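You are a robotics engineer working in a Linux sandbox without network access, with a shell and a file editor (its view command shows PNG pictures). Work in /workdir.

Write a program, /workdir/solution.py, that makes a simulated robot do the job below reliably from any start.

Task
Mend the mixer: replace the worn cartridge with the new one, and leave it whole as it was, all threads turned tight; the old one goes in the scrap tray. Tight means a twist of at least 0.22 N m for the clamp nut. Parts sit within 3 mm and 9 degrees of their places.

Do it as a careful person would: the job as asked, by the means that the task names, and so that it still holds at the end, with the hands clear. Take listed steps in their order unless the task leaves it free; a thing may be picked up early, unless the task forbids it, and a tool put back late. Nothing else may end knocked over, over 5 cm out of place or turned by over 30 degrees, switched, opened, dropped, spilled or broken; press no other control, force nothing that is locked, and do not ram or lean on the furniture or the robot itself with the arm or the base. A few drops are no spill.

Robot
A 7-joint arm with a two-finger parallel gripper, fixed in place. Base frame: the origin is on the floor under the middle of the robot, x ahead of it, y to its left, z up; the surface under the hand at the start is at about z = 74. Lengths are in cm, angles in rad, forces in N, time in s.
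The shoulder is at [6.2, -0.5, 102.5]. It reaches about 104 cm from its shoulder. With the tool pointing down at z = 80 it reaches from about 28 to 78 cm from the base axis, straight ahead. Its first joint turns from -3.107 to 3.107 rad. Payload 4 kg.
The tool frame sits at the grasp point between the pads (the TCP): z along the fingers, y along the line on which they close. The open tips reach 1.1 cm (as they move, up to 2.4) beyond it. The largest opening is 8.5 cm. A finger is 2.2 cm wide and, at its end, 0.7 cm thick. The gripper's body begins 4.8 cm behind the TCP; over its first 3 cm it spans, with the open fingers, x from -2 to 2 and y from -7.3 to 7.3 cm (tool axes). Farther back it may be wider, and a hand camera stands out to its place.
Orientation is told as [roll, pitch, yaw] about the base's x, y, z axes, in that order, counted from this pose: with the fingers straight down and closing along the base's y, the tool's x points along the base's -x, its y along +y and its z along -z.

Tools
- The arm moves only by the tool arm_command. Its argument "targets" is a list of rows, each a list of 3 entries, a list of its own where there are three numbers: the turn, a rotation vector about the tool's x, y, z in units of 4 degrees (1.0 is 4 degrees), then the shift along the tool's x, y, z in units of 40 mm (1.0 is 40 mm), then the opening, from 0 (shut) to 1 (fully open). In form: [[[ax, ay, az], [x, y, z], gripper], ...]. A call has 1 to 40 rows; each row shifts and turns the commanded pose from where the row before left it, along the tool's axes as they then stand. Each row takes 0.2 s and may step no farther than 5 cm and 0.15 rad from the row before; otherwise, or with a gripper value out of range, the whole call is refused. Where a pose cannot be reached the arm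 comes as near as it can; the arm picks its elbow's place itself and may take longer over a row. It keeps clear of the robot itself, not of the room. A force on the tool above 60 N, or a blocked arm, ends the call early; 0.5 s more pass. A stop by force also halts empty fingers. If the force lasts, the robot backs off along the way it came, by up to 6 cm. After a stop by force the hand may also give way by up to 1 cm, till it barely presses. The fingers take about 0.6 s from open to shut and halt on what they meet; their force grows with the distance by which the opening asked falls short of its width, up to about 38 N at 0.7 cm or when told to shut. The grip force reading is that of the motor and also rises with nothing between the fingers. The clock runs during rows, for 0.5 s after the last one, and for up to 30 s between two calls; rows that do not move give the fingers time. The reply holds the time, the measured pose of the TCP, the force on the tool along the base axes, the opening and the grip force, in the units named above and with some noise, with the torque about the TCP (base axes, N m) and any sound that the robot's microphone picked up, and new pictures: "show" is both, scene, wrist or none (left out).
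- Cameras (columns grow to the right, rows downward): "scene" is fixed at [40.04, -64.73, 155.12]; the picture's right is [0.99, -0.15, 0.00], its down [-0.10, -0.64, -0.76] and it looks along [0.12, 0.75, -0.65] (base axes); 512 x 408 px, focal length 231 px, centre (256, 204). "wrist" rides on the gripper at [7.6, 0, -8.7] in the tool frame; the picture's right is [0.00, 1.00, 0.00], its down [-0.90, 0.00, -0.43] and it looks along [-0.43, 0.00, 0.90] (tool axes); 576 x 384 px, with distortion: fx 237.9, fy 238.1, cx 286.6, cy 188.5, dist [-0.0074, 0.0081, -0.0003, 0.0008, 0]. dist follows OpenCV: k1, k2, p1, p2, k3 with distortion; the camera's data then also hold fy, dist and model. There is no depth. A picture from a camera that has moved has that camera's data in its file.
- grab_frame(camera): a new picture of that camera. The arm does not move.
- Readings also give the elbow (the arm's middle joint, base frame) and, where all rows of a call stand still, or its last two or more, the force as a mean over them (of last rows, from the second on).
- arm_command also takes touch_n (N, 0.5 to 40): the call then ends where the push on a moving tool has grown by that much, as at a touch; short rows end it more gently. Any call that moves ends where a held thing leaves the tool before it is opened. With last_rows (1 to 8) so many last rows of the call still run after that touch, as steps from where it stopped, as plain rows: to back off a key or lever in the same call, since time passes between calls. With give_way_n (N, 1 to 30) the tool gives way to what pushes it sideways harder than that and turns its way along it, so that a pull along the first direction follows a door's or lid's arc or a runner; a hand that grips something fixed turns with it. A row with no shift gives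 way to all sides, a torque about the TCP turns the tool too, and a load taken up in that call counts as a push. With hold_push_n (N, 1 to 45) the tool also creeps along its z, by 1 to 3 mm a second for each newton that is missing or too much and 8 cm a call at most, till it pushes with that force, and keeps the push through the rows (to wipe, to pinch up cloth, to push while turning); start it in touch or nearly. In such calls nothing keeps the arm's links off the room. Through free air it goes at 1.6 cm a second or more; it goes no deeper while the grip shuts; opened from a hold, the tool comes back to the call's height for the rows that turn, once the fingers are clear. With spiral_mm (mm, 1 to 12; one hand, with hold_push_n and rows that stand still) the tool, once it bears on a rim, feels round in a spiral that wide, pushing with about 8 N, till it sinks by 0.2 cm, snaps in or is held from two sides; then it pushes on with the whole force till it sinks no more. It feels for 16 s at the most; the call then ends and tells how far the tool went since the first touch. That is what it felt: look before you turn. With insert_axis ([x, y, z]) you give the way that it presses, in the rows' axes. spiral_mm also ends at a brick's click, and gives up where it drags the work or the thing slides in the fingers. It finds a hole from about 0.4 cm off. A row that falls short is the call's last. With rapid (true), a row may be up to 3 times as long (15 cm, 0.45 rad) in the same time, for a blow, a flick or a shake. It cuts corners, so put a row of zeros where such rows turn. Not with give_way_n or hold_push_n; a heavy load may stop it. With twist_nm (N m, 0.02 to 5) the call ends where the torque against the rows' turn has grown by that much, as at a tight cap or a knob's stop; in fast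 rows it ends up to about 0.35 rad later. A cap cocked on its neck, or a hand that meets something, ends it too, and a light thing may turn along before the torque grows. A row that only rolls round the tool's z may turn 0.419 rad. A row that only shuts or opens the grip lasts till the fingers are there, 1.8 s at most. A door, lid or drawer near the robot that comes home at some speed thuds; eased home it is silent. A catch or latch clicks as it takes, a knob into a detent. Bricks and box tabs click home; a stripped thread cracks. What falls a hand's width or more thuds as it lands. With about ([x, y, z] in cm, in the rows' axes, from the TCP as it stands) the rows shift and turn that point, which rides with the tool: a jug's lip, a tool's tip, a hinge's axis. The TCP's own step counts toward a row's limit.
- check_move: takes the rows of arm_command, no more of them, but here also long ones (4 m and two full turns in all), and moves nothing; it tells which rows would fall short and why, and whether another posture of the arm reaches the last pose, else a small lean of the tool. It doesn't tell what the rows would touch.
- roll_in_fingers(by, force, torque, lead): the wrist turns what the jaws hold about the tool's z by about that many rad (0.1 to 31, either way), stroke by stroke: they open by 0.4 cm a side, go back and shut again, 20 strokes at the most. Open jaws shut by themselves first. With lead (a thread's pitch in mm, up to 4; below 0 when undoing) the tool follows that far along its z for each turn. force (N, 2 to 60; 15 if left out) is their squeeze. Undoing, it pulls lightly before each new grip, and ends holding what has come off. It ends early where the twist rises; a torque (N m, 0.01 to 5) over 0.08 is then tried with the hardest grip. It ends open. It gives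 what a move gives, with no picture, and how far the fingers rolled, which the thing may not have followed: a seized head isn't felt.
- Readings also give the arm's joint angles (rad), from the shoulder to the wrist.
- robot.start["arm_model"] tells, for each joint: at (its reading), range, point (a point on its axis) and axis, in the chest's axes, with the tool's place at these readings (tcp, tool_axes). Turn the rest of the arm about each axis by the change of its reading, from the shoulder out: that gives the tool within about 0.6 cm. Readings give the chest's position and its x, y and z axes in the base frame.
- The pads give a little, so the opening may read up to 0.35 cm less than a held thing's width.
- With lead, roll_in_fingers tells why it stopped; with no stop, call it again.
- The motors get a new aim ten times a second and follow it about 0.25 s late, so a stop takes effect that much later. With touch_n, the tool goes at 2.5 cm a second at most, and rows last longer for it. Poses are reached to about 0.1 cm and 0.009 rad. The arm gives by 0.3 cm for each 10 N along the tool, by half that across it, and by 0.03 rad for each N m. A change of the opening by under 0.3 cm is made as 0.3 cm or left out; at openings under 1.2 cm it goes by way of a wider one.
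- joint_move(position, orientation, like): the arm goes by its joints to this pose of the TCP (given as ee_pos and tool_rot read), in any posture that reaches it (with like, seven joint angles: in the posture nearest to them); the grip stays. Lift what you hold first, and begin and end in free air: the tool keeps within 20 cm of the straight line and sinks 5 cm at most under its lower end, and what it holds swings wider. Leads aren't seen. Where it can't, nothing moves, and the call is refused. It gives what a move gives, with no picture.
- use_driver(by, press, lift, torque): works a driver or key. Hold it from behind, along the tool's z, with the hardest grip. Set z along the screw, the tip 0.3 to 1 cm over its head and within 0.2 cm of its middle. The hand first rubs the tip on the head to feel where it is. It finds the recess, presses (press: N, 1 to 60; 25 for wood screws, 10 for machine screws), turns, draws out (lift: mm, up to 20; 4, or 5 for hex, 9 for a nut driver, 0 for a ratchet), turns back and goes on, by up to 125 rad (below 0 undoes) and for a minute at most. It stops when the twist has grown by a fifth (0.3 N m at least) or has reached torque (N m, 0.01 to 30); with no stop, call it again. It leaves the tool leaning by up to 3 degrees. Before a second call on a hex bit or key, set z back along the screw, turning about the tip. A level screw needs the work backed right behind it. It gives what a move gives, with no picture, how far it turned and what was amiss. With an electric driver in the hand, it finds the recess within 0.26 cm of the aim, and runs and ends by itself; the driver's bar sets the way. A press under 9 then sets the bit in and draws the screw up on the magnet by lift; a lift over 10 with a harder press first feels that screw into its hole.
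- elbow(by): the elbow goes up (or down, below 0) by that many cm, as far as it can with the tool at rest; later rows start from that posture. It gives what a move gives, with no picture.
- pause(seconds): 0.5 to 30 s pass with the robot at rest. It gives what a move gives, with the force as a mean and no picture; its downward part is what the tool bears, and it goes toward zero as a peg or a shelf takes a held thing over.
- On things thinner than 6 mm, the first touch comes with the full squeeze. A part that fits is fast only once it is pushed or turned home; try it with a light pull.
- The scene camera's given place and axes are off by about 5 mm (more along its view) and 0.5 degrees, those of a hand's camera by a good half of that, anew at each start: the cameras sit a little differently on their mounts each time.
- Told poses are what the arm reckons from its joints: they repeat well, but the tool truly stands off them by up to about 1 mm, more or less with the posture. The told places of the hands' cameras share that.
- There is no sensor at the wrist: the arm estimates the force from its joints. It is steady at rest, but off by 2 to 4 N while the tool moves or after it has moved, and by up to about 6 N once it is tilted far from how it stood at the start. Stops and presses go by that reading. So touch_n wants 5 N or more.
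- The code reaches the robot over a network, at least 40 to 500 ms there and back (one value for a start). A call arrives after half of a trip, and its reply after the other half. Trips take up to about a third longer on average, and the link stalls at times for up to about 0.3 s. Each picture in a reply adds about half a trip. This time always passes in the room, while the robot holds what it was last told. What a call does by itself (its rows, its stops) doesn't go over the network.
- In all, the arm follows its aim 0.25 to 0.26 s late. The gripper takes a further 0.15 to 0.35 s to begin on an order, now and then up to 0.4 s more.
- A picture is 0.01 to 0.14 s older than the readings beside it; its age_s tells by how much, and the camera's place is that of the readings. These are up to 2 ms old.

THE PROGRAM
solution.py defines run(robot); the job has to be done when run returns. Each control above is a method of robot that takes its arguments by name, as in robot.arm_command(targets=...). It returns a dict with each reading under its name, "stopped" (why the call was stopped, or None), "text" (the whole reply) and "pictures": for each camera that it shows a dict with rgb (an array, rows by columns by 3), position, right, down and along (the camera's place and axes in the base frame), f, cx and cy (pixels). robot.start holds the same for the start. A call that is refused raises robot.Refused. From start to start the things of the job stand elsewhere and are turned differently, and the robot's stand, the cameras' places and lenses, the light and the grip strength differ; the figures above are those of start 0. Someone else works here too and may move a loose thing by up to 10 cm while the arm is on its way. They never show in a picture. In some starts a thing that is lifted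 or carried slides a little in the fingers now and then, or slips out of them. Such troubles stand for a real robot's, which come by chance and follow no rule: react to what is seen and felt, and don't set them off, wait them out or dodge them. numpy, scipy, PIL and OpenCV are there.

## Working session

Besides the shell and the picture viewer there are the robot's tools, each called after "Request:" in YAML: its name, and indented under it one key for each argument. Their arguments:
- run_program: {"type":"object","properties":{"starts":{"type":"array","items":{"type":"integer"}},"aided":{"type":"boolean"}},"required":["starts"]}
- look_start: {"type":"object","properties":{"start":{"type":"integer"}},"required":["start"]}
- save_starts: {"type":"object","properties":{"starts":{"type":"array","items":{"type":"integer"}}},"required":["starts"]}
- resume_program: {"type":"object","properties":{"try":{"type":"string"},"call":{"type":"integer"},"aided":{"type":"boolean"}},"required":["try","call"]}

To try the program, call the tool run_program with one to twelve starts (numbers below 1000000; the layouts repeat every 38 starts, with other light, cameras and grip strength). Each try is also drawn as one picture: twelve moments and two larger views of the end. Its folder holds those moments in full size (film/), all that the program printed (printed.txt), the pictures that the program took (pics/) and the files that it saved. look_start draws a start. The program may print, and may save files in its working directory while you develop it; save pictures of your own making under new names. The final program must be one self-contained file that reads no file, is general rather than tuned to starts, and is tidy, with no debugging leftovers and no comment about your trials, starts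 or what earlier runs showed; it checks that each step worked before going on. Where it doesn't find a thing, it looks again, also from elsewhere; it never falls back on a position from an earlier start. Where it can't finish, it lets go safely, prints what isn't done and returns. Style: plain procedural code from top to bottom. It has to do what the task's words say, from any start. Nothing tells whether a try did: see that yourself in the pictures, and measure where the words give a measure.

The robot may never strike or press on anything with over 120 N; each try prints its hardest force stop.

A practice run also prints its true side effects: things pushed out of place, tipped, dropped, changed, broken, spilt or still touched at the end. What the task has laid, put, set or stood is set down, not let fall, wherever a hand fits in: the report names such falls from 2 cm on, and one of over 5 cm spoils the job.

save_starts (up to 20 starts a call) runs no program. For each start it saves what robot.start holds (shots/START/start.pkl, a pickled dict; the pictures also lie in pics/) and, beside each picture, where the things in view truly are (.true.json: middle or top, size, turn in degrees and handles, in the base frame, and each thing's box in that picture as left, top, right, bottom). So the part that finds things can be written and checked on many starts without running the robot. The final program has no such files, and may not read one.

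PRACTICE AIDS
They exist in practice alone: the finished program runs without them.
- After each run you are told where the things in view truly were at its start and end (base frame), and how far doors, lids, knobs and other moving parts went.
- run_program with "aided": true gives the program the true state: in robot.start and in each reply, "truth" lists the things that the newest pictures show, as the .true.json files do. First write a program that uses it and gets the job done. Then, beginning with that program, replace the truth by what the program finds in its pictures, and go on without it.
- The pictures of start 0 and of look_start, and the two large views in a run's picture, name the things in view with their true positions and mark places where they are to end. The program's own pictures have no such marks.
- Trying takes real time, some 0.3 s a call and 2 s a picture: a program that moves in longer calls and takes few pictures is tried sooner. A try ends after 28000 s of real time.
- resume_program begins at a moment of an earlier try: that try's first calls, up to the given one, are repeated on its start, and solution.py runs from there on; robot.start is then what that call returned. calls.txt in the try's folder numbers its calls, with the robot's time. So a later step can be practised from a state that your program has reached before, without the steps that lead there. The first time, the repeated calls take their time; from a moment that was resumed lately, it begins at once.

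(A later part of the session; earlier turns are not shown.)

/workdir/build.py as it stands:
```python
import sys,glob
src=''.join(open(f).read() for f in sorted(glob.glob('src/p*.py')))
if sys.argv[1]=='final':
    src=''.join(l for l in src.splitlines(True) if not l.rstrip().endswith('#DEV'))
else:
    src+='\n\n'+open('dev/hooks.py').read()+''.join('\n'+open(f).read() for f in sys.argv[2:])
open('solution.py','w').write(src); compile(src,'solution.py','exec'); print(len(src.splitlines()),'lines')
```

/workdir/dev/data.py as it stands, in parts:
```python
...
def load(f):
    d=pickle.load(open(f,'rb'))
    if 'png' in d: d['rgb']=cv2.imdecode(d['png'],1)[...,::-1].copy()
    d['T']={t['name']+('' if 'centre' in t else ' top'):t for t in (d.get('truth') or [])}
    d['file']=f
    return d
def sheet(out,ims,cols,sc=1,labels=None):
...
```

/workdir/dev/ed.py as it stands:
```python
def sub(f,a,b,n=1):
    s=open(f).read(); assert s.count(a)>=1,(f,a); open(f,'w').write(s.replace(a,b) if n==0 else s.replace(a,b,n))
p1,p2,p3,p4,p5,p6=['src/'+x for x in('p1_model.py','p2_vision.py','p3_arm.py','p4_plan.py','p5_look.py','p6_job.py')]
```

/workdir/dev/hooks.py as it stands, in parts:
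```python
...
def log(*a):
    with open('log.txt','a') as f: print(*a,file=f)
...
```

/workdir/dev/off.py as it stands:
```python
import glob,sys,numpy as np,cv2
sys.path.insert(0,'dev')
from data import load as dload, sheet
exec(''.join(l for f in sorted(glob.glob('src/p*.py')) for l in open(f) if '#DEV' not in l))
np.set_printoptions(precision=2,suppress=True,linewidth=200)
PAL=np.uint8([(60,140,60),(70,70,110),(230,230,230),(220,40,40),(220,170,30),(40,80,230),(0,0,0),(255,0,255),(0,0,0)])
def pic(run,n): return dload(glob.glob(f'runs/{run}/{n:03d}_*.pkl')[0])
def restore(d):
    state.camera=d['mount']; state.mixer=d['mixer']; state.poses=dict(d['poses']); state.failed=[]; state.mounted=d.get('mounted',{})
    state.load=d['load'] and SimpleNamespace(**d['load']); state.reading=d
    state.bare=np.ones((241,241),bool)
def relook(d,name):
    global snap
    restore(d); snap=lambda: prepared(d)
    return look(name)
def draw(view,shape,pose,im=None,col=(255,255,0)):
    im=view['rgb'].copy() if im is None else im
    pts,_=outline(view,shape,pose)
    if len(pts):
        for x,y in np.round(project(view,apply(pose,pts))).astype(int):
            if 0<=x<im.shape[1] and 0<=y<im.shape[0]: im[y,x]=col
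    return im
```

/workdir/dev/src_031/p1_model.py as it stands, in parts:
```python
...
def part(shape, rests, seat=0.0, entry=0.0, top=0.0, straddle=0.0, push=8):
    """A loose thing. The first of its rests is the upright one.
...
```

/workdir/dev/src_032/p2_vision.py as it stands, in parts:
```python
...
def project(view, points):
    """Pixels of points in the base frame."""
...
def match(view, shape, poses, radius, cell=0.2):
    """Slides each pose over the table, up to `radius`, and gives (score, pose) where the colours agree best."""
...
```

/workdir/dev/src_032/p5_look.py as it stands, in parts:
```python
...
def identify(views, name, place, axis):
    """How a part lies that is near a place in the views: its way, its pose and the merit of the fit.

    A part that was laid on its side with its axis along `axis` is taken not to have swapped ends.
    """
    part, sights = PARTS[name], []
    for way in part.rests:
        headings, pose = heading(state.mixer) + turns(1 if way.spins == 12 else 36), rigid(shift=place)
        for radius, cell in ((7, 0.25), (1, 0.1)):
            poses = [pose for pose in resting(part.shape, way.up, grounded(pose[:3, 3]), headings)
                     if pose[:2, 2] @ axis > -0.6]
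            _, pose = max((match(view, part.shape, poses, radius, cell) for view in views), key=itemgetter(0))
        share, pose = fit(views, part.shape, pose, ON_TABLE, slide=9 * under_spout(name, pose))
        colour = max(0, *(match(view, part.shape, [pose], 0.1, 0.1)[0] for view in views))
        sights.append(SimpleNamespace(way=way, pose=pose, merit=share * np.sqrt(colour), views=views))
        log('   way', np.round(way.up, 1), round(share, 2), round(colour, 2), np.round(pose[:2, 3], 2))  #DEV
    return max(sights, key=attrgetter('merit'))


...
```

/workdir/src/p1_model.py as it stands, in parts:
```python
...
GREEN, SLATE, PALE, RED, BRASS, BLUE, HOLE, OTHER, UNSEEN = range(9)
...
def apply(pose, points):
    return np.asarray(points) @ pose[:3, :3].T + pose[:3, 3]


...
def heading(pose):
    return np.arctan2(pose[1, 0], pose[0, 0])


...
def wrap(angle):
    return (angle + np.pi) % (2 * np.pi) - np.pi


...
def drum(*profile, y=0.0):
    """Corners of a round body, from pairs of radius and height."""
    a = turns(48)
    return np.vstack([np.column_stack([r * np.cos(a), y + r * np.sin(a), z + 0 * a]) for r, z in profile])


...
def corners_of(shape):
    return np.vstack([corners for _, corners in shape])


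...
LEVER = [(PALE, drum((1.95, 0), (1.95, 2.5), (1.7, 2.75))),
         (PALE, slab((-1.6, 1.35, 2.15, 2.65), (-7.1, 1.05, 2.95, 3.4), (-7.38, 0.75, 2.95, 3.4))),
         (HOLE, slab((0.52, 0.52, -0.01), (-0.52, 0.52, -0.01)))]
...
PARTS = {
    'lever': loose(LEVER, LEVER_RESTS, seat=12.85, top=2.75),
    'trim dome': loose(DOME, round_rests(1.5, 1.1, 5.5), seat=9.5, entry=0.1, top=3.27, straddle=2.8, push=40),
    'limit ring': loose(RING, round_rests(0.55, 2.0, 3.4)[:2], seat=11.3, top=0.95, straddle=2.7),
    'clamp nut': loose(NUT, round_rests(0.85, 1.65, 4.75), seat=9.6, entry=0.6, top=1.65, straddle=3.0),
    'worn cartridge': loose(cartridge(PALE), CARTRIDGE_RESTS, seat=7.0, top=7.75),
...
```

```bash
cd /workdir && cat dev/ident.py; cat dev/data.py; grep -B6 -E "^SIGHT lever merit 0.(39|36|46|48)" runs/033_start5008/log.txt | grep -vE "travel|look_from t" | cut -c1-120 | head -40; ls -d runs/0{21,22,23,24,25,26,27,28,29,30,31,33}* | wc -l; nproc
```

```text
# offline: re-identify from the saved pairs of views
exec(open('dev/off.py').read())
import re
if len(sys.argv)>3: exec(sys.argv[3])
TN={'lever':'mixer lever'}
for run in sys.argv[1].split(','):
    L=open(f'runs/{run}/log.txt').read().split('\n'); pics=[]; seen=set()
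    for l in L:
        if m:=re.match(r'\s+\. picture (\d+) look_from-inspect',l): pics.append(int(m[1]))
        if m:=re.match(r'SIGHT (.*) merit (\S+) up \[(.*?)\] \[(.*?)\]',l):
            name=m[1]; place=np.array([*map(float,m[4].split()),74]); ds=[pic(run,n) for n in pics[-2:]]
            restore(ds[1]); rel=apply(inv(state.mixer),place)
            key=(name,*np.round(place[:2]/3))
            if key in seen or (sys.argv[2]=='under' and not(-16<rel[0]<-5 and abs(rel[1])<5)): continue
            seen.add(key)
            s=identify([relook(d,name) for d in ds],name,place,np.zeros(2))
            t=[t for d in ds for t in d['truth'] or [] if t['name']==TN.get(name,name) and 'centre' in t]
            c=corners_of(PARTS[name].shape); mid=apply(s.pose,(c.min(0)+c.max(0))/2)
            print(run,pics[-1],name,'was',m[2],'now %.2f'%s.merit,np.round(s.way.up,1),apply(inv(state.mixer),s.pose[:3,3])[:2],'err',(mid-t[0]['centre'])[:2] if t else '?')
import pickle,glob,cv2,numpy as np
def load(f):
    d=pickle.load(open(f,'rb'))
    if 'png' in d: d['rgb']=cv2.imdecode(d['png'],1)[...,::-1].copy()
    d['T']={t['name']+('' if 'centre' in t else ' top'):t for t in (d.get('truth') or [])}
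    d['file']=f
    return d
def sheet(out,ims,cols,sc=1,labels=None):
    o=[]
    for i,a in enumerate(ims):
        a=cv2.resize(np.ascontiguousarray(a[...,::-1] if a.ndim==3 else np.dstack([a]*3)),None,fx=sc,fy=sc,interpolation=cv2.INTER_CUBIC if sc>1 else cv2.INTER_AREA)
        if labels: cv2.putText(a,labels[i],(4,14),0,0.45,(0,255,255),1)
        o.append(a)
    while len(o)%cols: o.append(np.zeros_like(o[0]))
    cv2.imwrite(out,np.vstack([np.hstack(o[i:i+cols]) for i in range(0,len(o),cols)]))
      . picture 22 look_from-inspect
   way [0. 0. 1.] 0.5 0.84 [49.37 18.48]
   way [0.5 0.  0.9] 0.49 0.85 [50.38 18.98]
   way [-0.1  0.  -1. ] 0.45 0.89 [49.34 18.49]
   way [ 0.1 -1.   0. ] 0.35 0.71 [49.98 17.28]
   way [0.1 1.  0. ] 0.45 0.74 [49.26 19.69]
SIGHT lever merit 0.46 up [0. 0. 1.] [49.37 18.48] err [-0.64  0.15  0.5 ] yaw err 0.7 true tilt 28
--
      . picture 30 look_from-inspect
   way [0. 0. 1.] 0.41 0.5 [79.48 34.62]
   way [0.5 0.  0.9] 0.46 0.47 [79.48 35.13]
   way [-0.1  0.  -1. ] 0.42 0.51 [79.62 34.87]
   way [ 0.1 -1.   0. ] 0.5 0.51 [80.33 34.67]
   way [0.1 1.  0. ] 0.43 0.48 [76.69 35.14]
SIGHT lever merit 0.36 up [ 0.13 -0.99  0.  ] [80.33 34.67] err [31.47 14.25  0.41] yaw err 80.0 true tilt 28
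--
      . picture 89 look_from-inspect
   way [0. 0. 1.] 0.43 0.81 [49.39 18.2 ]
   way [0.5 0.  0.9] 0.53 0.84 [50.39 18.99]
   way [-0.1  0.  -1. ] 0.46 0.88 [49.3  18.48]
   way [ 0.1 -1.   0. ] 0.34 0.71 [49.97 17.02]
   way [0.1 1.  0. ] 0.4 0.73 [49.16 19.65]
SIGHT lever merit 0.48 up [0.45 0.   0.89] [50.39 18.99] err [ 0.    0.27 -0.03] yaw err 5.5 true tilt 28
--
      . picture 100 look_from-inspect
   way [0. 0. 1.] 0.43 0.51 [79.52 34.64]
   way [0.5 0.  0.9] 0.47 0.47 [79.56 35.3 ]
   way [-0.1  0.  -1. ] 0.43 0.51 [79.66 34.85]
   way [ 0.1 -1.   0. ] 0.55 0.51 [80.34 34.66]
   way [0.1 1.  0. ] 0.38 0.48 [77.57 35.79]
SIGHT lever merit 0.39 up [ 0.13 -0.99  0.  ] [80.34 34.66] err [31.5  14.22  0.41] yaw err 80.3 true tilt 28
68
2
```

```bash
cd /workdir && cat > dev/merits.py <<'E'
# offline: share and per-view colour scores of every logged sighting that is false or not an easy upright one
exec(open('dev/off.py').read())
import re,pickle
TN={'lever':'mixer lever'}; out=[]
runs=sorted(r[5:] for r in glob.glob('runs/0[23]*') if r[5:8]>='021')[int(sys.argv[1])::2]
for run in runs:
    try: L=open(f'runs/{run}/log.txt').read().split('\n')
    except OSError: continue
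    pics=[]
    for l in L:
        if m:=re.match(r'\s+\. picture (\d+) look_from-inspect',l): pics.append(int(m[1]))
        if (m:=re.match(r'SIGHT (.*) merit (\S+) up \[(.*?)\] \[(.*?)\]',l)) and 0.14<float(m[2])<0.68:
            name=m[1]; place=np.array([*map(float,m[4].split()),74])
            try: ds=[pic(run,n) for n in pics[-2:]]
            except IndexError: continue
            views=[relook(d,name) for d in ds]; s=identify(views,name,place,np.zeros(2))
            t=[t for d in ds for t in d['truth'] or [] if t['name']==TN.get(name,name) and ('centre' in t or 'tray' in name)]
            c=corners_of(PARTS[name].shape); mid=apply(s.pose,(c.min(0)+c.max(0))/2)
            err=norm((mid-(t[0].get('centre') or t[0]['top']))[:2]) if t else 99
            col=[max(0,match(v,PARTS[name].shape,[s.pose],0.1,0.1)[0]) for v in views]
            out.append(dict(run=run,pics=pics[-2:],name=name,merit=s.merit,col=col,share=s.merit/max(np.sqrt(max(col)),1e-6),err=err,up=s.way.up,pose=s.pose,tilt=t and t[0].get('tilt')))
pickle.dump(out,open(f'/tmp/merits{sys.argv[1]}.pkl','wb'))
E
(OMP_NUM_THREADS=1 python dev/merits.py 0 & OMP_NUM_THREADS=1 python dev/merits.py 1; wait); python - <<'E'
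import pickle,numpy as np
R=sum([pickle.load(open(f'/tmp/merits{i}.pkl','rb')) for i in (0,1)],[])
T=sorted([r for r in R if r['err']<2],key=lambda r:r['merit']); F=sorted([r for r in R if r['err']>=2],key=lambda r:-r['merit'])
print(len(T),len(F))
for tag,S in (('true',T[:32]),('false',F[:22])):
    print(tag)
    for r in S: print(' ',r['run'],r['pics'][1],r['name'],'m %.2f sh %.2f col %.2f %.2f err %.1f'%(r['merit'],r['share'],*r['col'],r['err']),np.round(r['up'],1),r['tilt'],np.round(r['pose'][:2,3]))
E
```

```text
151 138
true
  021_start24 241 lever m 0.28 sh 0.42 col 0.46 0.17 err 0.5 [0.1 1.  0. ] 90 [86. 19.]
  021_start24 101 lever m 0.28 sh 0.41 col 0.49 0.17 err 0.5 [0.1 1.  0. ] 90 [86. 19.]
  021_start24 24 lever m 0.30 sh 0.44 col 0.46 0.33 err 0.4 [0.1 1.  0. ] 90 [85. 12.]
  021_start24 99 lever m 0.31 sh 0.44 col 0.49 0.17 err 0.5 [0.1 1.  0. ] 90 [86. 19.]
  021_start24 97 lever m 0.34 sh 0.46 col 0.54 0.34 err 0.5 [0.1 1.  0. ] 90 [86. 19.]
  027_start32 566 trim dome m 0.34 sh 0.76 col 0.20 0.14 err 0.1 [0. 0. 1.] 0 [53. -1.]
  027_start32 374 trim dome m 0.34 sh 0.73 col 0.22 0.16 err 0.1 [0. 0. 1.] 0 [53. -1.]
  027_start32 438 trim dome m 0.36 sh 0.82 col 0.19 0.15 err 0.0 [0. 0. 1.] 0 [53. -1.]
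  027_start34 59 trim dome m 0.37 sh 0.60 col 0.36 0.37 err 0.1 [0. 0. 1.] 0 [63. 10.]
  027_start32 419 trim dome m 0.37 sh 0.64 col 0.28 0.33 err 0.1 [0. 0. 1.] 0 [53. -1.]
  021_start24 93 lever m 0.37 sh 0.46 col 0.63 0.31 err 0.4 [0.1 1.  0. ] 90 [85. 12.]
  027_start32 504 trim dome m 0.37 sh 0.79 col 0.22 0.16 err 0.1 [0. 0. 1.] 0 [53. -1.]
  027_start32 557 trim dome m 0.37 sh 0.65 col 0.29 0.32 err 0.1 [0. 0. 1.] 0 [53. -1.]
  027_start32 359 trim dome m 0.38 sh 0.66 col 0.27 0.33 err 0.1 [0. 0. 1.] 0 [53. -1.]
  027_start32 489 trim dome m 0.38 sh 0.67 col 0.29 0.32 err 0.1 [0. 0. 1.] 0 [52. -1.]
  027_start32 300 trim dome m 0.38 sh 0.79 col 0.23 0.16 err 0.1 [0. 0. 1.] 0 [53. -1.]
  027_start32 394 trim dome m 0.39 sh 0.69 col 0.26 0.31 err 0.0 [0. 0. 1.] 0 [53. -1.]
  027_start32 522 trim dome m 0.39 sh 0.68 col 0.29 0.33 err 0.1 [0. 0. 1.] 0 [52. -1.]
  027_start32 328 trim dome m 0.39 sh 0.69 col 0.26 0.31 err 0.1 [0. 0. 1.] 0 [52. -1.]
  027_start32 291 trim dome m 0.39 sh 0.69 col 0.30 0.32 err 0.1 [0. 0. 1.] 0 [53. -1.]
  027_start32 459 trim dome m 0.40 sh 0.70 col 0.30 0.34 err 0.0 [0. 0. 1.] 0 [53. -1.]
  031_start16 127 lever m 0.40 sh 0.45 col 0.83 0.76 err 0.1 [0.5 0.  0.9] 28 [49.  7.]
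  031_start16 82 lever m 0.41 sh 0.46 col 0.81 0.74 err 0.1 [0.5 0.  0.9] 28 [49.  7.]
  027_start32 587 trim dome m 0.41 sh 0.71 col 0.31 0.34 err 0.0 [0. 0. 1.] 0 [53. -1.]
  027_start34 148 trim dome m 0.41 sh 0.68 col 0.37 0.37 err 0.1 [0. 0. 1.] 0 [63. 10.]
  027_start25 357 lever m 0.41 sh 0.53 col 0.60 0.54 err 0.7 [0.1 1.  0. ] 90 [ 58. -37.]
  031_start16 92 lever m 0.42 sh 0.47 col 0.82 0.78 err 0.1 [0.5 0.  0.9] 28 [49.  7.]
  027_start34 203 trim dome m 0.43 sh 0.70 col 0.36 0.38 err 0.0 [0. 0. 1.] 0 [63. 10.]
  027_start25 359 lever m 0.45 sh 0.59 col 0.53 0.59 err 0.1 [0.1 1.  0. ] 90 [ 58. -38.]
  027_start34 116 trim dome m 0.45 sh 0.74 col 0.30 0.37 err 0.1 [0. 0. 1.] 0 [63. 10.]
  033_start5008 22 lever m 0.45 sh 0.49 col 0.84 0.79 err 0.7 [0. 0. 1.] 28 [49. 18.]
  027_start34 133 trim dome m 0.46 sh 0.77 col 0.37 0.37 err 0.0 [0. 0. 1.] 0 [63. 10.]
false
  027_start32 266 limit ring m 0.60 sh 0.94 col 0.00 0.41 err 99.0 [0. 0. 1.] [] [53. -1.]
  027_start32 254 limit ring m 0.57 sh 1.00 col 0.00 0.32 err 99.0 [0. 0. 1.] [] [53. -1.]
  027_start32 201 trim dome m 0.49 sh 0.74 col 0.45 0.43 err 99.0 [0. 0. 1.] [] [52. -2.]
  027_start32 164 trim dome m 0.47 sh 0.70 col 0.45 0.45 err 99.0 [0. 0. 1.] [] [52. -2.]
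  027_start32 131 trim dome m 0.46 sh 0.69 col 0.45 0.45 err 99.0 [0. 0. 1.] [] [52. -2.]
  027_start32 69 trim dome m 0.45 sh 0.68 col 0.44 0.44 err 99.0 [0. 0. 1.] [] [52. -2.]
  027_start32 100 trim dome m 0.44 sh 0.65 col 0.47 0.46 err 99.0 [0. 0. 1.] [] [52. -2.]
  027_start25 135 limit ring m 0.42 sh 0.46 col 0.63 0.83 err 22.9 [1. 0. 0.] 0 [ 17. -64.]
  027_start25 117 limit ring m 0.42 sh 0.46 col 0.69 0.83 err 22.8 [1. 0. 0.] 0 [ 17. -64.]
  027_start32 269 limit ring m 0.41 sh 0.71 col 0.00 0.34 err 99.0 [0. 0. 1.] [] [53. -1.]
  027_start25 166 limit ring m 0.41 sh 0.45 col 0.60 0.83 err 22.9 [1. 0. 0.] 0 [ 17. -65.]
  027_start25 99 limit ring m 0.41 sh 0.45 col 0.72 0.83 err 22.7 [1. 0. 0.] 0 [ 17. -64.]
  027_start25 122 limit ring m 0.41 sh 0.45 col 0.71 0.82 err 22.6 [1. 0. 0.] 0 [ 17. -64.]
  027_start25 133 limit ring m 0.40 sh 0.44 col 0.69 0.83 err 22.7 [1. 0. 0.] 0 [ 17. -64.]
  027_start25 141 limit ring m 0.39 sh 0.43 col 0.65 0.84 err 22.8 [1. 0. 0.] 0 [ 16. -65.]
  027_start25 144 limit ring m 0.39 sh 0.43 col 0.61 0.83 err 22.9 [1. 0. 0.] 0 [ 17. -65.]
  027_start25 149 limit ring m 0.39 sh 0.43 col 0.61 0.82 err 22.8 [1. 0. 0.] 0 [ 17. -65.]
  027_start25 114 limit ring m 0.39 sh 0.43 col 0.72 0.81 err 22.7 [1. 0. 0.] 0 [ 17. -64.]
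  027_start25 171 limit ring m 0.38 sh 0.42 col 0.60 0.83 err 22.9 [1. 0. 0.] 0 [ 16. -65.]
  033_start5008 100 lever m 0.38 sh 0.53 col 0.02 0.51 err 34.6 [ 0.1 -1.   0. ] 28 [80. 35.]
  027_start25 109 limit ring m 0.37 sh 0.42 col 0.79 0.79 err 22.4 [1. 0. 0.] 0 [ 17. -64.]
  027_start25 156 limit ring m 0.37 sh 0.41 col 0.62 0.83 err 22.8 [1. 0. 0.] 0 [ 17. -65.]
```

```bash
cd /workdir && python - <<'E'
import pickle,numpy as np
R=sum([pickle.load(open(f'/tmp/merits{i}.pkl','rb')) for i in (0,1)],[])
seen=set(); U=[]
for r in R:
    k=(r['run'],r['name'],*np.round(r['pose'][:2,3]/4))
    if k not in seen: seen.add(k); U.append(r)
for r in U:
    if r['run']=='027_start32' and abs(r['pose'][0,3]-53)<2 and abs(r['pose'][1,3]+1)<2: r['err']=0
    r['mean']=r['share']*np.sqrt(np.mean(r['col']))
T=sorted([r for r in U if r['err']<2],key=lambda r:r['mean']); F=sorted([r for r in U if r['err']>=2],key=lambda r:-r['mean'])
for tag,S in (('true',T[:20]),('false',F[:14])):
    print(tag)
    for r in S: print(' ',r['run'],r['pics'][1],r['name'],'max %.2f mean %.2f sh %.2f col %.2f %.2f'%(r['merit'],r['mean'],r['share'],*r['col']),np.round(r['up'],1),r['tilt'],np.round(r['pose'][:2,3]))
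E
```

```text
true
  021_start24 24 lever max 0.30 mean 0.28 sh 0.44 col 0.46 0.33 [0.1 1.  0. ] 90 [85. 12.]
  021_start24 97 lever max 0.34 mean 0.30 sh 0.46 col 0.54 0.34 [0.1 1.  0. ] 90 [86. 19.]
  027_start34 253 lever max 0.48 mean 0.35 sh 0.71 col 0.02 0.46 [-0.1  0.  -1. ] 175 [90. 11.]
  027_start34 59 trim dome max 0.37 mean 0.36 sh 0.60 col 0.36 0.37 [0. 0. 1.] 0 [63. 10.]
  027_start25 103 limit ring max 0.56 mean 0.39 sh 1.00 col 0.00 0.31 [0. 0. 1.] 0 [ 33. -48.]
  027_start25 357 lever max 0.41 mean 0.40 sh 0.53 col 0.60 0.54 [0.1 1.  0. ] 90 [ 58. -37.]
  031_start16 82 lever max 0.41 mean 0.40 sh 0.46 col 0.81 0.74 [0.5 0.  0.9] 28 [49.  7.]
  033_start26 19 lever max 0.48 mean 0.44 sh 0.53 col 0.80 0.59 [0.1 1.  0. ] 90 [62. 22.]
  033_start26 116 lever max 0.47 mean 0.45 sh 0.55 col 0.74 0.58 [ 0.1 -1.   0. ] 90 [50. 25.]
  033_start5008 22 lever max 0.45 mean 0.45 sh 0.49 col 0.84 0.79 [0. 0. 1.] 28 [49. 18.]
  031_start12 18 lever max 0.47 mean 0.45 sh 0.49 col 0.95 0.76 [-0.1  0.  -1. ] 0 [50.  6.]
  027_start32 69 trim dome max 0.45 mean 0.45 sh 0.68 col 0.44 0.44 [0. 0. 1.] [] [52. -2.]
  033_start5008 89 lever max 0.48 mean 0.48 sh 0.52 col 0.83 0.83 [0.5 0.  0.9] 28 [50. 19.]
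  027_start25 343 trim dome max 0.51 mean 0.51 sh 0.82 col 0.39 0.37 [0. 0. 1.] 0 [ 34. -48.]
  031_start16 78 lever max 0.56 mean 0.53 sh 0.64 col 0.77 0.60 [0.1 1.  0. ] 90 [58. 34.]
  027_start34 41 limit ring max 0.57 mean 0.54 sh 0.88 col 0.42 0.33 [0. 0. 1.] 0 [61.  8.]
  029_start29 12 scrap tray max 0.59 mean 0.55 sh 0.59 col 0.76 0.98 [0. 0. 1.] None [ 56. -20.]
  028_start7 39 scrap tray max 0.60 mean 0.56 sh 0.61 col 0.74 0.97 [0. 0. 1.] None [ 70. -26.]
  029_start30 12 scrap tray max 0.60 mean 0.56 sh 0.61 col 0.71 0.98 [0. 0. 1.] None [ 68. -16.]
  021_start30 12 scrap tray max 0.60 mean 0.56 sh 0.61 col 0.72 0.97 [0. 0. 1.] None [ 68. -16.]
false
  027_start25 99 limit ring max 0.41 mean 0.40 sh 0.45 col 0.72 0.83 [1. 0. 0.] 0 [ 17. -64.]
  021_start24 113 lever max 0.28 mean 0.28 sh 0.40 col 0.44 0.50 [0.1 1.  0. ] 90 [86. -9.]
  033_start26 137 lever max 0.36 mean 0.26 sh 0.52 col 0.00 0.49 [0.1 1.  0. ] 90 [97. -9.]
  033_start5008 30 lever max 0.35 mean 0.25 sh 0.49 col 0.03 0.51 [ 0.1 -1.   0. ] 28 [80. 35.]
  027_start32 67 trim dome max 0.27 mean 0.25 sh 0.40 col 0.44 0.30 [1. 0. 0.] [] [ 78. -15.]
  021_start23 23 trim dome max 0.23 mean 0.23 sh 0.38 col 0.38 0.36 [0. 0. 1.] 0 [ 83. -19.]
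  021_start30 34 trim dome max 0.23 mean 0.22 sh 0.34 col 0.39 0.43 [1. 0. 0.] 0 [80. -3.]
  021_start30 40 trim dome max 0.30 mean 0.22 sh 0.42 col 0.02 0.51 [1. 0. 0.] 0 [80. 36.]
  027_start32 466 trim dome max 0.23 mean 0.21 sh 0.36 col 0.27 0.41 [1. 0. 0.] 0 [ 80. -14.]
  021_start24 149 lever max 0.22 mean 0.21 sh 0.35 col 0.32 0.39 [0.5 0.  0.9] 90 [86.  9.]
  027_start32 231 lever max 0.21 mean 0.20 sh 0.35 col 0.31 0.37 [0.1 1.  0. ] [] [77.  1.]
  027_start34 244 lever max 0.20 mean 0.19 sh 0.32 col 0.33 0.41 [0.1 1.  0. ] 175 [62. 10.]
  021_start24 20 lever max 0.23 mean 0.19 sh 0.33 col 0.16 0.51 [-0.1  0.  -1. ] 90 [84. -9.]
  021_start24 34 trim dome max 0.18 mean 0.18 sh 0.30 col 0.35 0.37 [0. 0. 1.] 0 [86. -9.]
```

```bash
cd /workdir && python - <<'E'
exec(open('dev/ed.py').read())
sub(p5,"colour = max(0, *(match(view, part.shape, [pose], 0.1, 0.1)[0] for view in views))","colour = np.mean([max(0, match(view, part.shape, [pose], 0.1, 0.1)[0]) for view in views])")
E
grep -E "^(SIGHT lever|PLAN lever|SETBACK the lever|DROP lever)|picture (17|18) |way" runs/031_start12/log.txt | cut -c1-140 | sed -n '1,22p'; grep -E "^(SIGHT lever|PLAN lever)" runs/031_start12/log.txt | cut -c1-130 | tail -14; python - <<'E'
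exec(open('dev/off.py').read())
ims=[]
for run,ns in (('031_start12',(17,18)),('033_start5008',(21,22)),('031_start16',(81,82))):
    ds=[pic(run,n) for n in ns]; views=[relook(d,'lever') for d in ds]
    t=[t for t in ds[0]['truth'] if t['name']=='mixer lever'][0]
    s=identify(views,'lever',np.array([*t['centre'][:2],74]),np.zeros(2))
    for v in views:
        c=project(v,np.array([t['centre']]))[0].astype(int); x,y=np.clip(c-60,0,[456,264])
        ims+=[v['rgb'][y:y+120,x:x+120],draw(v,LEVER,s.pose)[y:y+120,x:x+120]]
sheet('/tmp/s.png',ims,4,2.7)
E
```

```text
   way [0. 0. 1.] 0.68 0.98 [ 70.47 -31.12]
   way [0. 0. 1.] 0.96 0.73 [ 63.43 -12.25]
   way [1. 0. 0.] 0.21 0.17 [ 62.79 -15.78]
DROP lever up 2.0 2.3 w 0.0
SETBACK the lever has slipped
      . picture 17 look_from-inspect
      . picture 18 look_from-inspect
   way [0. 0. 1.] 0.46 0.9 [49.25  6.44]
   way [0.5 0.  0.9] 0.46 0.91 [49.6  6.1]
   way [-0.1  0.  -1. ] 0.45 0.94 [49.87  6.55]
   way [ 0.1 -1.   0. ] 0.5 0.72 [49.03  7.55]
   way [0.1 1.  0. ] 0.4 0.71 [50.06  5.51]
SIGHT lever merit 0.44 up [0.45 0.   0.89] [49.6  6.1] err [ 0.47  0.05 -0.63] yaw err 1.2 true tilt 0
   way [0. 0. 1.] 0.13 0.2 [91.51 -3.05]
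   way [0.5 0.  0.9] 0.14 0.2 [88.43  0.14]
   way [-0.1  0.  -1. ] 0.15 0.21 [88.96 -0.09]
   way [ 0.1 -1.   0. ] 0.08 0.15 [87.12 -1.33]
   way [0.1 1.  0. ] 0.11 0.25 [92.47 -1.84]
SIGHT lever merit 0.07 up [-0.08  0.   -1.  ] [88.96 -0.09] err [39.36 -9.69 -0.4 ] yaw err -71.2 true tilt 0
   way [0. 0. 1.] 0.11 0.15 [29.99 60.36]
   way [0.5 0.  0.9] 0.12 0.15 [30.35 60.33]
   way [-0.1  0.  -1. ] 0.14 0.15 [29.87 60.52]
SIGHT lever merit 0.44 up [0.45 0.   0.89] [49.6  6.1] err [ 0.47  0.05 -0.63] yaw err 1.2 true tilt 0
SIGHT lever merit 0.07 up [-0.08  0.   -1.  ] [88.96 -0.09] err [39.36 -9.69 -0.4 ] yaw err -71.2 true tilt 0
SIGHT lever merit 0.08 up [0.13 0.99 0.  ] [31.38 60.4 ] err [-21.6   55.55  -0.19] yaw err 47.7 true tilt 0
SIGHT lever merit 0.13 up [0.45 0.   0.89] [91.46  0.22] err [ 40.74 -10.58  -0.63] yaw err -102.3 true tilt 0
SIGHT lever merit 0.04 up [0.13 0.99 0.  ] [ 32.31 -13.52] err [-19.18 -18.15  -0.19] yaw err 20.1 true tilt 0
SIGHT lever merit 0.18 up [0.13 0.99 0.  ] [26.82 54.65] err [-24.28  49.95  -0.19] yaw err 13.1 true tilt 0
SIGHT lever merit 0.08 up [ 0.13 -0.99  0.  ] [31.28 19.25] err [-20.31   8.27  -0.19] yaw err -86.0 true tilt 0
SIGHT lever merit 0.51 up [0. 0. 1.] [49.54  6.42] err [ 0.09 -0.01 -0.1 ] yaw err -1.7 true tilt 0
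SIGHT lever merit 0.54 up [0. 0. 1.] [49.54  6.39] 
PLAN lever [49.54  6.39 76.81  3.67  0.    0.  ] -> [63.52 14.01 76.81  2.62  0.    0.  ]
SIGHT lever merit 0.64 up [0. 0. 1.] [63.6  14.07] 
PLAN lever [63.6  14.07 76.81  5.74  0.    0.  ] -> [72.52 -0.99 89.65  3.14  0.    0.  ]
```

View /tmp/s.png

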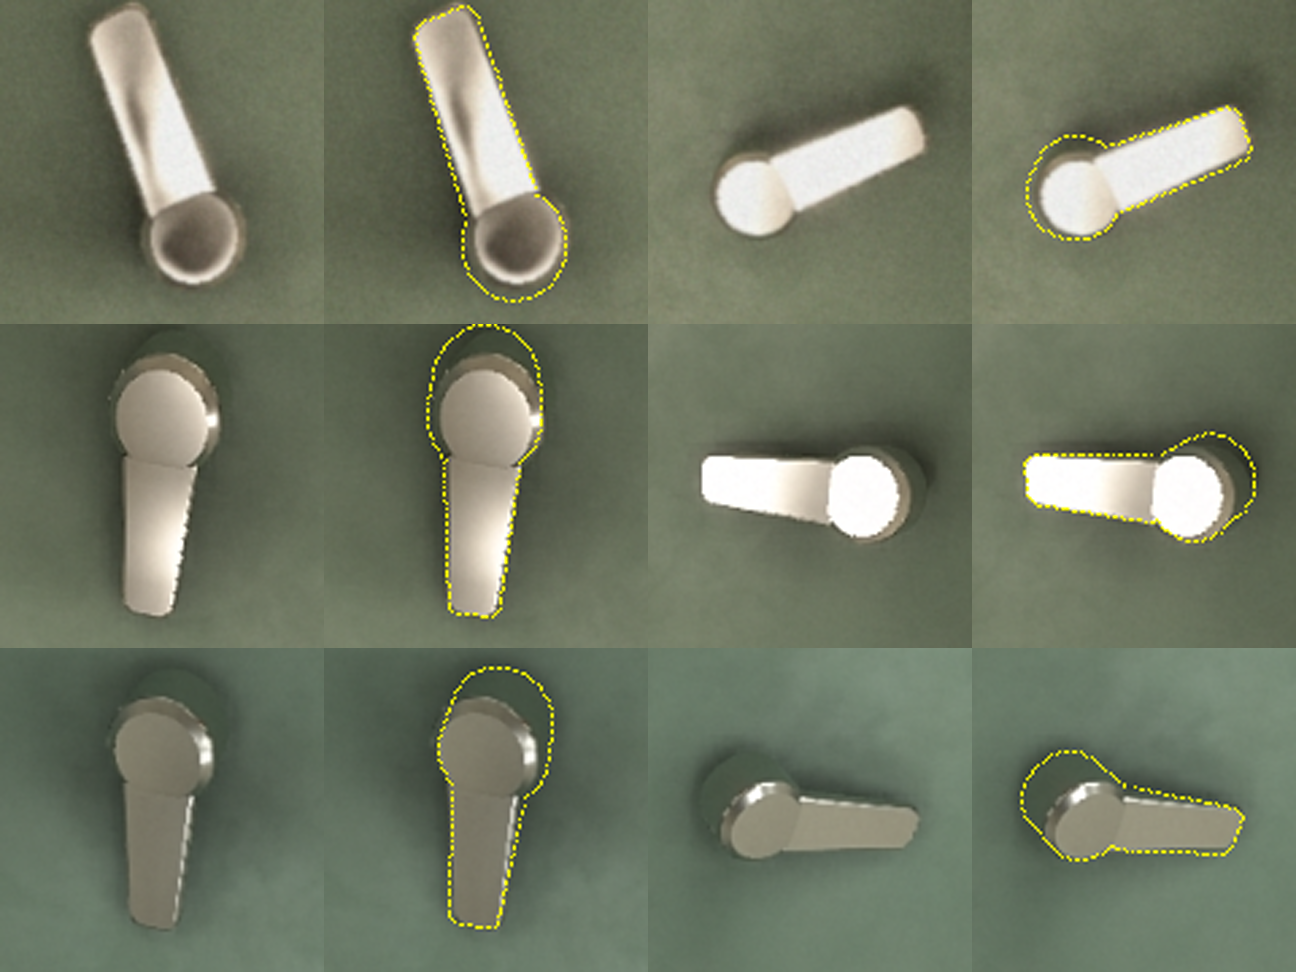

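```bash
cd /workdir && cat > dev/lever.py <<'E'
# offline: all true lever sightings, re-identified with variants of the model
exec(open('dev/off.py').read())
import re,pickle,os
SHINY=20
blade,hole=LEVER[1],LEVER[2]
def variant(v):
    cap=(PALE,drum((1.95,2.5),(1.7,2.75))); foot=(PALE,drum((1.95,0),(1.95,0.02)))
    if v=='0': return LEVER
    if v=='1': return [cap,blade,(SHINY,drum((1.95,0),(1.95,2.5))),foot,hole]
    if v=='2': return [cap,blade,(OTHER,drum((1.95,0),(1.95,2.5))),foot,hole]
    if v=='3': return [(PALE,drum((1.7,2.75))),blade,(SHINY,drum((1.95,0),(1.95,2.5),(1.7,2.74))),foot,hole]
    if v=='4': return [(PALE,drum((1.7,2.75))),blade,(OTHER,drum((1.95,0),(1.95,2.5),(1.7,2.74))),foot,hole]
if not os.path.exists('/tmp/levercases.pkl'):
    cases=[]
    for run in sorted(r[5:] for r in glob.glob('runs/0[23]*') if r[5:8]>='021'):
        try: L=open(f'runs/{run}/log.txt').read().split('\n')
        except OSError: continue
        pics=[]; seen=set()
        for l in L:
            if m:=re.match(r'\s+\. picture (\d+) look_from-inspect',l): pics.append(int(m[1]))
            if (m:=re.match(r'SIGHT lever merit (\S+) up \[(.*?)\] \[(.*?)\] err \[(.*?)\].*tilt (\d+)',l)):
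                place=np.array([*map(float,m[3].split()),74]); err=norm([*map(float,m[4].split())][:2]); key=tuple(np.round(place[:2]/2))+(m[5],)
                if key not in seen and (err<2.5 or float(m[1])>0.18): seen.add(key); cases.append((run,pics[-2:],place,int(m[5]),err<2.5,float(m[1])))
    easy=[c for c in cases if c[3]==0 and c[5]>0.66]; cases=[c for c in cases if not(c[3]==0 and c[5]>0.66)]+easy[::4]
    pickle.dump(cases,open('/tmp/levercases.pkl','wb')); print(len(cases)); sys.exit()
cases=pickle.load(open('/tmp/levercases.pkl','rb'))
ALL=[]
_max=max
for v in sys.argv[1].split(','):
    PARTS['lever'].shape=variant(v); out=[]
    for run,ns,place,tilt,true,_ in cases:
        ds=[pic(run,n) for n in ns]; views=[relook(d,'lever') for d in ds]
        got=[]
        def max(*a,**k):
            if k.get('key') is not None and isinstance(a[0],list) and hasattr(a[0][0],'merit'): got[:]=a[0]
            return _max(*a,**k)
        s=identify(views,'lever',place,np.zeros(2)); max=_max
        t=[t for d in ds for t in d['truth'] or [] if t['name']=='mixer lever']
        c=corners_of(LEVER); errs=[(apply(g.pose,(c.min(0)+c.max(0))/2)-t[0]['centre']) if t else np.full(3,99) for g in got]
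        yaws=[np.degrees(wrap(heading(g.pose)-np.radians(t[0]['yaw']+90))) if t else 99 for g in got]
        out.append((run,ns[1],tilt,true,[g.merit for g in got],errs,yaws))
    pickle.dump(out,open(f'/tmp/lever{v}.pkl','wb'))
E
rm -f /tmp/levercases.pkl; python dev/lever.py; export OMP_NUM_THREADS=1; time (python dev/lever.py 0,1,2 & python dev/lever.py 3,4; wait)
cat > dev/lever_report.py <<'E'
import pickle,numpy as np,sys
for v in sys.argv[1].split(','):
    out=pickle.load(open(f'/tmp/lever{v}.pkl','rb')); print('variant',v)
    for tilt,ks in ((0,[0]),(28,[1]),(175,[2]),(90,[3,4])):
        S=[o for o in out if o[3] and abs(o[2]-tilt)<6]
        right=[max(ks,key=lambda k:o[4][k]) for o in S]
        m=np.array([o[4][k] for o,k in zip(S,right)]); mar=np.array([o[4][k]-max(x for j,x in enumerate(o[4]) if j!=k) for o,k in zip(S,right)])
        e=np.array([np.linalg.norm(o[5][k][:2]) for o,k in zip(S,right)])
        print('  tilt',tilt,'n',len(S),'merit min %.2f med %.2f'%(m.min(),np.median(m)),'margins',np.sort(mar)[:5].round(2),'med %.2f'%np.median(mar),'err med %.3f p90 %.2f max %.2f'%(np.median(e),np.percentile(e,90),e.max()))
    print('  false',np.sort([max(o[4]) for o in out if not o[3]])[::-1][:6].round(2))
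E
python dev/lever_report.py 0,1,2,3,4
```

```text
55
variant 0
  tilt 0 n 19 merit min 0.43 med 0.74 margins [-0.02  0.16  0.2   0.23  0.24] med 0.27 err med 0.078 p90 0.14 max 0.18
  tilt 28 n 3 merit min 0.40 med 0.42 margins [0.   0.02 0.03] med 0.02 err med 0.131 p90 0.26 max 0.29
  tilt 175 n 7 merit min 0.35 med 0.73 margins [0.07 0.07 0.14 0.18 0.25] med 0.18 err med 0.047 p90 0.10 max 0.10
  tilt 90 n 10 merit min 0.11 med 0.44 margins [-0.04  0.03  0.12  0.19  0.2 ] med 0.20 err med 0.362 p90 1.42 max 7.75
  false [0.28 0.26 0.26 0.26 0.25 0.22]
variant 1
  tilt 0 n 19 merit min 0.44 med 0.77 margins [-0.    0.26  0.28  0.3   0.31] med 0.35 err med 0.068 p90 0.14 max 0.38
  tilt 28 n 3 merit min 0.41 med 0.44 margins [0.04 0.04 0.11] med 0.04 err med 0.270 p90 0.28 max 0.28
  tilt 175 n 7 merit min 0.34 med 0.75 margins [0.09 0.11 0.11 0.14 0.25] med 0.14 err med 0.050 p90 0.09 max 0.09
  tilt 90 n 10 merit min 0.16 med 0.37 margins [-0.02 -0.01  0.03  0.07  0.1 ] med 0.11 err med 0.396 p90 0.96 max 1.61
  false [0.29 0.25 0.24 0.24 0.23 0.23]
variant 2
  tilt 0 n 19 merit min 0.45 med 0.82 margins [-0.01  0.28  0.31  0.31  0.35] med 0.38 err med 0.069 p90 0.14 max 0.39
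  tilt 28 n 3 merit min 0.52 med 0.53 margins [0.1  0.13 0.16] med 0.13 err med 0.284 p90 0.29 max 0.29
  tilt 175 n 7 merit min 0.35 med 0.76 margins [0.09 0.09 0.1  0.14 0.22] med 0.14 err med 0.048 p90 0.09 max 0.10
  tilt 90 n 10 merit min 0.20 med 0.41 margins [0.   0.01 0.01 0.03 0.04] med 0.07 err med 0.473 p90 0.95 max 1.62
  false [0.31 0.3  0.29 0.29 0.25 0.25]
variant 3
  tilt 0 n 19 merit min 0.53 med 0.63 margins [0.13 0.16 0.17 0.19 0.19] med 0.22 err med 0.100 p90 0.23 max 0.28
  tilt 28 n 3 merit min 0.46 med 0.50 margins [0.04 0.07 0.13] med 0.07 err med 0.451 p90 0.48 max 0.49
  tilt 175 n 7 merit min 0.35 med 0.75 margins [0.09 0.24 0.25 0.3  0.31] med 0.30 err med 0.050 p90 0.09 max 0.09
  tilt 90 n 10 merit min 0.09 med 0.34 margins [-0.07 -0.04 -0.01  0.1   0.1 ] med 0.11 err med 0.529 p90 0.99 max 2.34
  false [0.24 0.23 0.23 0.2  0.2  0.2 ]
variant 4
  tilt 0 n 19 merit min 0.58 med 0.74 margins [0.1  0.14 0.24 0.27 0.28] med 0.32 err med 0.253 p90 0.34 max 0.38
  tilt 28 n 3 merit min 0.56 med 0.58 margins [0.04 0.15 0.2 ] med 0.15 err med 0.430 p90 0.45 max 0.46
  tilt 175 n 7 merit min 0.35 med 0.76 margins [0.09 0.2  0.21 0.29 0.35] med 0.29 err med 0.048 p90 0.09 max 0.10
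  tilt 90 n 10 merit min 0.11 med 0.42 margins [-0.08 -0.01  0.01  0.07  0.12] med 0.14 err med 0.507 p90 0.94 max 2.27
  false [0.32 0.28 0.27 0.25 0.24 0.24]
real	5m29.735s
user	9m6.710s
sys	0m1.623s
```

```bash
cd /workdir && python build.py final && cp -r src dev/src_034 && awk 'length>120{print FILENAME": "FNR": "length}' solution.py; grep -cE "DEV|log_|truth|open\(|pickle" solution.py; md5sum solution.py
```

```text
1173 lines
0
94e9bd2ae6e48bc3b11b947afc7603ac  solution.py
```

Request:
run_program:
  starts: [5012,5013,5014,5015,5016,5017,5018,5019,5020,5021,5022,5023]

```text
start 5012: the program ran to its end; ended at 779 s after 257 calls; force stops 0; side effects: none; picture: runs/034_start5012/film.png
truly, at the start (base frame, cm): new cartridge middle [71.2, -9.6, 77.9], turned 136.0 degrees; mixer lever middle [69.7, 9.0, 88.6], turned -90.0 degrees; trim dome middle [72.5, 9.0, 85.2], turned -90.0 degrees; scrap tray top [70.5, -21.0, 74.4], turned -90.0 degrees
truly, at the end (base frame, cm): mixer lever middle [69.8, 9.0, 88.6], turned -89.0 degrees; trim dome middle [72.5, 9.0, 85.2], turned -90.0 degrees; worn cartridge middle [69.6, -21.0, 78.3], turned -120.0 degrees; scrap tray top [70.5, -21.0, 74.4], turned -90.0 degrees
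The mixer is mended.

start 5013: the program ran to its end; ended at 832 s after 293 calls; force stops 0; side effects: none; picture: runs/034_start5013/film.png
truly, at the start (base frame, cm): new cartridge middle [78.4, -9.8, 77.9], turned -162.0 degrees; mixer lever middle [69.7, -1.0, 88.6], turned -90.0 degrees; trim dome middle [72.5, -1.0, 85.2], turned -90.0 degrees; scrap tray top [64.7, -23.5, 74.4], turned 154.0 degrees
truly, at the end (base frame, cm): mixer lever middle [69.8, -1.0, 88.6], turned -90.0 degrees; trim dome middle [72.5, -1.0, 85.2], turned -91.0 degrees; worn cartridge middle [64.9, -23.2, 78.3], turned -60.0 degrees; scrap tray top [64.7, -23.5, 74.4], turned 154.0 degrees; scrap tray middle [64.7, -23.5, 75.5], turned 154.0 degrees
Setback: the worn cartridge has not come off.
The mixer is mended.

start 5014: the program ran to its end; ended at 749 s after 259 calls; force stops 0; side effects: none; picture: runs/034_start5014/film.png
truly, at the start (base frame, cm): new cartridge middle [49.1, -1.7, 77.9], turned -147.0 degrees; mixer lever middle [59.7, 9.0, 88.6], turned -90.0 degrees; trim dome middle [62.5, 9.0, 85.2], turned -90.0 degrees; scrap tray top [53.1, -15.2, 74.4], turned -53.0 degrees
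truly, at the end (base frame, cm): mixer lever middle [59.8, 9.0, 88.6], turned -90.0 degrees; trim dome middle [62.5, 9.0, 85.2], turned -91.0 degrees; worn cartridge middle [53.3, -15.2, 78.3], turned -90.0 degrees; scrap tray top [53.1, -15.2, 74.4], turned -53.0 degrees; scrap tray middle [53.1, -15.2, 75.5], turned -53.0 degrees
The mixer is mended.

start 5015: the program ran to its end; ended at 784 s after 256 calls; force stops 0; side effects: none; picture: runs/034_start5015/film.png
truly, at the start (base frame, cm): new cartridge middle [72.2, -10.1, 77.9], turned 9.0 degrees; mixer lever middle [64.7, 4.0, 88.6], turned -90.0 degrees; trim dome middle [67.5, 4.0, 85.2], turned -90.0 degrees; scrap tray top [65.5, -26.0, 74.4], turned -90.0 degrees; scrap tray middle [65.5, -26.0, 75.5], turned -90.0 degrees
truly, at the end (base frame, cm): mixer lever middle [64.8, 4.1, 88.6], turned -91.0 degrees; trim dome middle [67.5, 4.0, 85.2], turned -90.0 degrees; worn cartridge middle [65.5, -26.0, 78.3], turned -120.0 degrees; scrap tray top [65.5, -26.0, 74.4], turned -90.0 degrees
The mixer is mended.

start 5016: the program ran to its end; ended at 712 s after 256 calls; force stops 0; side effects: none; picture: runs/034_start5016/film.png
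truly, at the start (base frame, cm): new cartridge middle [70.8, -4.4, 77.9], turned -120.0 degrees; mixer lever middle [64.7, 14.0, 88.6], turned -90.0 degrees; trim dome middle [67.5, 14.0, 85.2], turned -90.0 degrees; scrap tray top [58.0, -7.5, 74.4], turned 24.0 degrees; scrap tray middle [58.0, -7.5, 75.5], turned 24.0 degrees
truly, at the end (base frame, cm): mixer lever middle [64.8, 14.0, 88.6], turned -90.0 degrees; trim dome middle [67.5, 14.0, 85.2], turned -90.0 degrees; worn cartridge middle [58.1, -7.4, 78.3], turned -120.0 degrees; scrap tray top [58.0, -7.5, 74.4], turned 24.0 degrees; scrap tray middle [58.0, -7.5, 75.5], turned 24.0 degrees
The mixer is mended.

start 5017: the program ran to its end; ended at 793 s after 256 calls; force stops 0; side effects: none; picture: runs/034_start5017/film.png
truly, at the start (base frame, cm): new cartridge middle [60.5, -3.7, 77.9], turned -151.0 degrees; mixer lever middle [64.7, 9.0, 88.6], turned -90.0 degrees; trim dome middle [67.5, 9.0, 85.2], turned -90.0 degrees; scrap tray top [65.5, -21.0, 74.4], turned -90.0 degrees; scrap tray middle [65.5, -21.0, 75.5], turned -90.0 degrees
truly, at the end (base frame, cm): mixer lever middle [64.8, 9.0, 88.6], turned -90.0 degrees; trim dome middle [67.5, 9.0, 85.2], turned -90.0 degrees; worn cartridge middle [65.5, -21.0, 78.3], turned -120.0 degrees; scrap tray top [65.5, -21.0, 74.4], turned -90.0 degrees
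The mixer is mended.

start 5018: the program ran to its end; ended at 740 s after 256 calls; force stops 0; side effects: none; picture: runs/034_start5018/film.png
truly, at the start (base frame, cm): new cartridge middle [62.3, -11.0, 77.9], turned -17.0 degrees; mixer lever middle [64.7, 9.0, 88.6], turned -90.0 degrees; trim dome middle [67.5, 9.0, 85.2], turned -90.0 degrees; scrap tray top [65.5, -21.0, 74.4], turned -90.0 degrees
truly, at the end (base frame, cm): mixer lever middle [64.8, 9.1, 88.6], turned -90.0 degrees; trim dome middle [67.5, 9.0, 85.2], turned -90.0 degrees; worn cartridge middle [65.6, -21.1, 78.3], turned -120.0 degrees; scrap tray top [65.5, -21.0, 74.4], turned -90.0 degrees
The mixer is mended.

start 5019: the program ran to its end; ended at 739 s after 258 calls; force stops 0; side effects: none; picture: runs/034_start5019/film.png
truly, at the start (base frame, cm): new cartridge middle [51.7, 2.4, 77.9], turned 108.0 degrees; mixer lever middle [59.7, 9.0, 88.6], turned -90.0 degrees; trim dome middle [62.5, 9.0, 85.2], turned -90.0 degrees; scrap tray top [60.5, -21.0, 74.4], turned -90.0 degrees
truly, at the end (base frame, cm): mixer lever middle [59.8, 9.0, 88.6], turned -90.0 degrees; trim dome middle [62.5, 9.0, 85.2], turned -90.0 degrees; worn cartridge middle [60.4, -21.0, 78.3], turned -120.0 degrees; scrap tray top [60.5, -21.0, 74.4], turned -90.0 degrees; scrap tray middle [60.5, -21.0, 75.5], turned -90.0 degrees; mixer leaflet middle [85.7, 13.3, 87.3], turned -74.0 degrees
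The mixer is mended.

start 5020: the program ran to its end; ended at 708 s after 256 calls; force stops 0; side effects: none; picture: runs/034_start5020/film.png
truly, at the start (base frame, cm): new cartridge middle [54.3, -20.7, 77.9], turned 83.0 degrees; mixer lever middle [59.7, 4.0, 88.6], turned -90.0 degrees; trim dome middle [62.5, 4.0, 85.2], turned -90.0 degrees; scrap tray top [69.4, -12.3, 74.4], turned 177.0 degrees
truly, at the end (base frame, cm): mixer lever middle [59.8, 4.0, 88.6], turned -90.0 degrees; trim dome middle [62.5, 4.0, 85.2], turned -90.0 degrees; worn cartridge middle [69.6, -12.5, 78.3], turned -150.0 degrees; scrap tray top [69.4, -12.3, 74.4], turned 177.0 degrees; scrap tray middle [69.4, -12.3, 75.5], turned 177.0 degrees
The mixer is mended.

start 5021: the program ran to its end; ended at 819 s after 256 calls; force stops 0; side effects: none; picture: runs/034_start5021/film.png
truly, at the start (base frame, cm): new cartridge middle [64.3, 2.6, 77.9], turned 164.0 degrees; mixer lever middle [59.7, 19.0, 88.6], turned -90.0 degrees; trim dome middle [62.5, 19.0, 85.2], turned -90.0 degrees; scrap tray top [52.6, 0.2, 74.4], turned 97.0 degrees; scrap tray middle [52.6, 0.2, 75.5], turned 97.0 degrees
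truly, at the end (base frame, cm): mixer lever middle [59.8, 19.0, 88.6], turned -89.0 degrees; trim dome middle [62.5, 19.0, 85.2], turned -90.0 degrees; worn cartridge middle [52.8, 0.4, 78.3], turned -90.0 degrees; scrap tray top [52.6, 0.2, 74.4], turned 97.0 degrees; scrap tray middle [52.6, 0.2, 75.5], turned 97.0 degrees; mixer leaflet middle [82.7, 25.5, 87.3], turned -87.0 degrees
The mixer is mended.

start 5022: the program ran to its end; ended at 887 s after 294 calls; force stops 0; side effects: none; picture: runs/034_start5022/film.png
truly, at the start (base frame, cm): new cartridge middle [61.7, -12.8, 77.9], turned 143.0 degrees; mixer lever middle [59.7, 4.0, 88.6], turned -90.0 degrees; trim dome middle [62.5, 4.0, 85.2], turned -90.0 degrees; scrap tray top [60.5, -26.0, 74.4], turned -90.0 degrees; scrap tray middle [60.5, -26.0, 75.5], turned -90.0 degrees
truly, at the end (base frame, cm): mixer lever middle [59.8, 4.0, 88.6], turned -90.0 degrees; trim dome middle [62.5, 4.0, 85.2], turned -91.0 degrees; worn cartridge middle [60.5, -25.9, 78.3], turned -120.0 degrees; scrap tray top [60.5, -26.0, 74.4], turned -90.0 degrees; scrap tray middle [60.5, -26.0, 75.5], turned -90.0 degrees
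Setback: the clamp nut does not go in.
Setback: the fingers meet something on the way down to the trim dome.
The mixer is mended.

start 5023: the program ran to its end; ended at 782 s after 274 calls; force stops 0; side effects: none; picture: runs/034_start5023/film.png
truly, at the start (base frame, cm): new cartridge middle [59.0, -4.3, 77.9], turned -112.0 degrees; mixer lever middle [69.7, 4.0, 88.6], turned -90.0 degrees; trim dome middle [72.5, 4.0, 85.2], turned -90.0 degrees; scrap tray top [70.5, -26.0, 74.4], turned -90.0 degrees
truly, at the end (base frame, cm): mixer lever middle [69.8, 4.0, 88.6], turned -90.0 degrees; trim dome middle [72.5, 4.0, 85.2], turned -90.0 degrees; worn cartridge middle [70.6, -26.0, 78.3], turned -90.0 degrees; scrap tray top [70.5, -26.0, 74.4], turned -90.0 degrees
Setback: the worn cartridge has not come off.
The mixer is mended.
```

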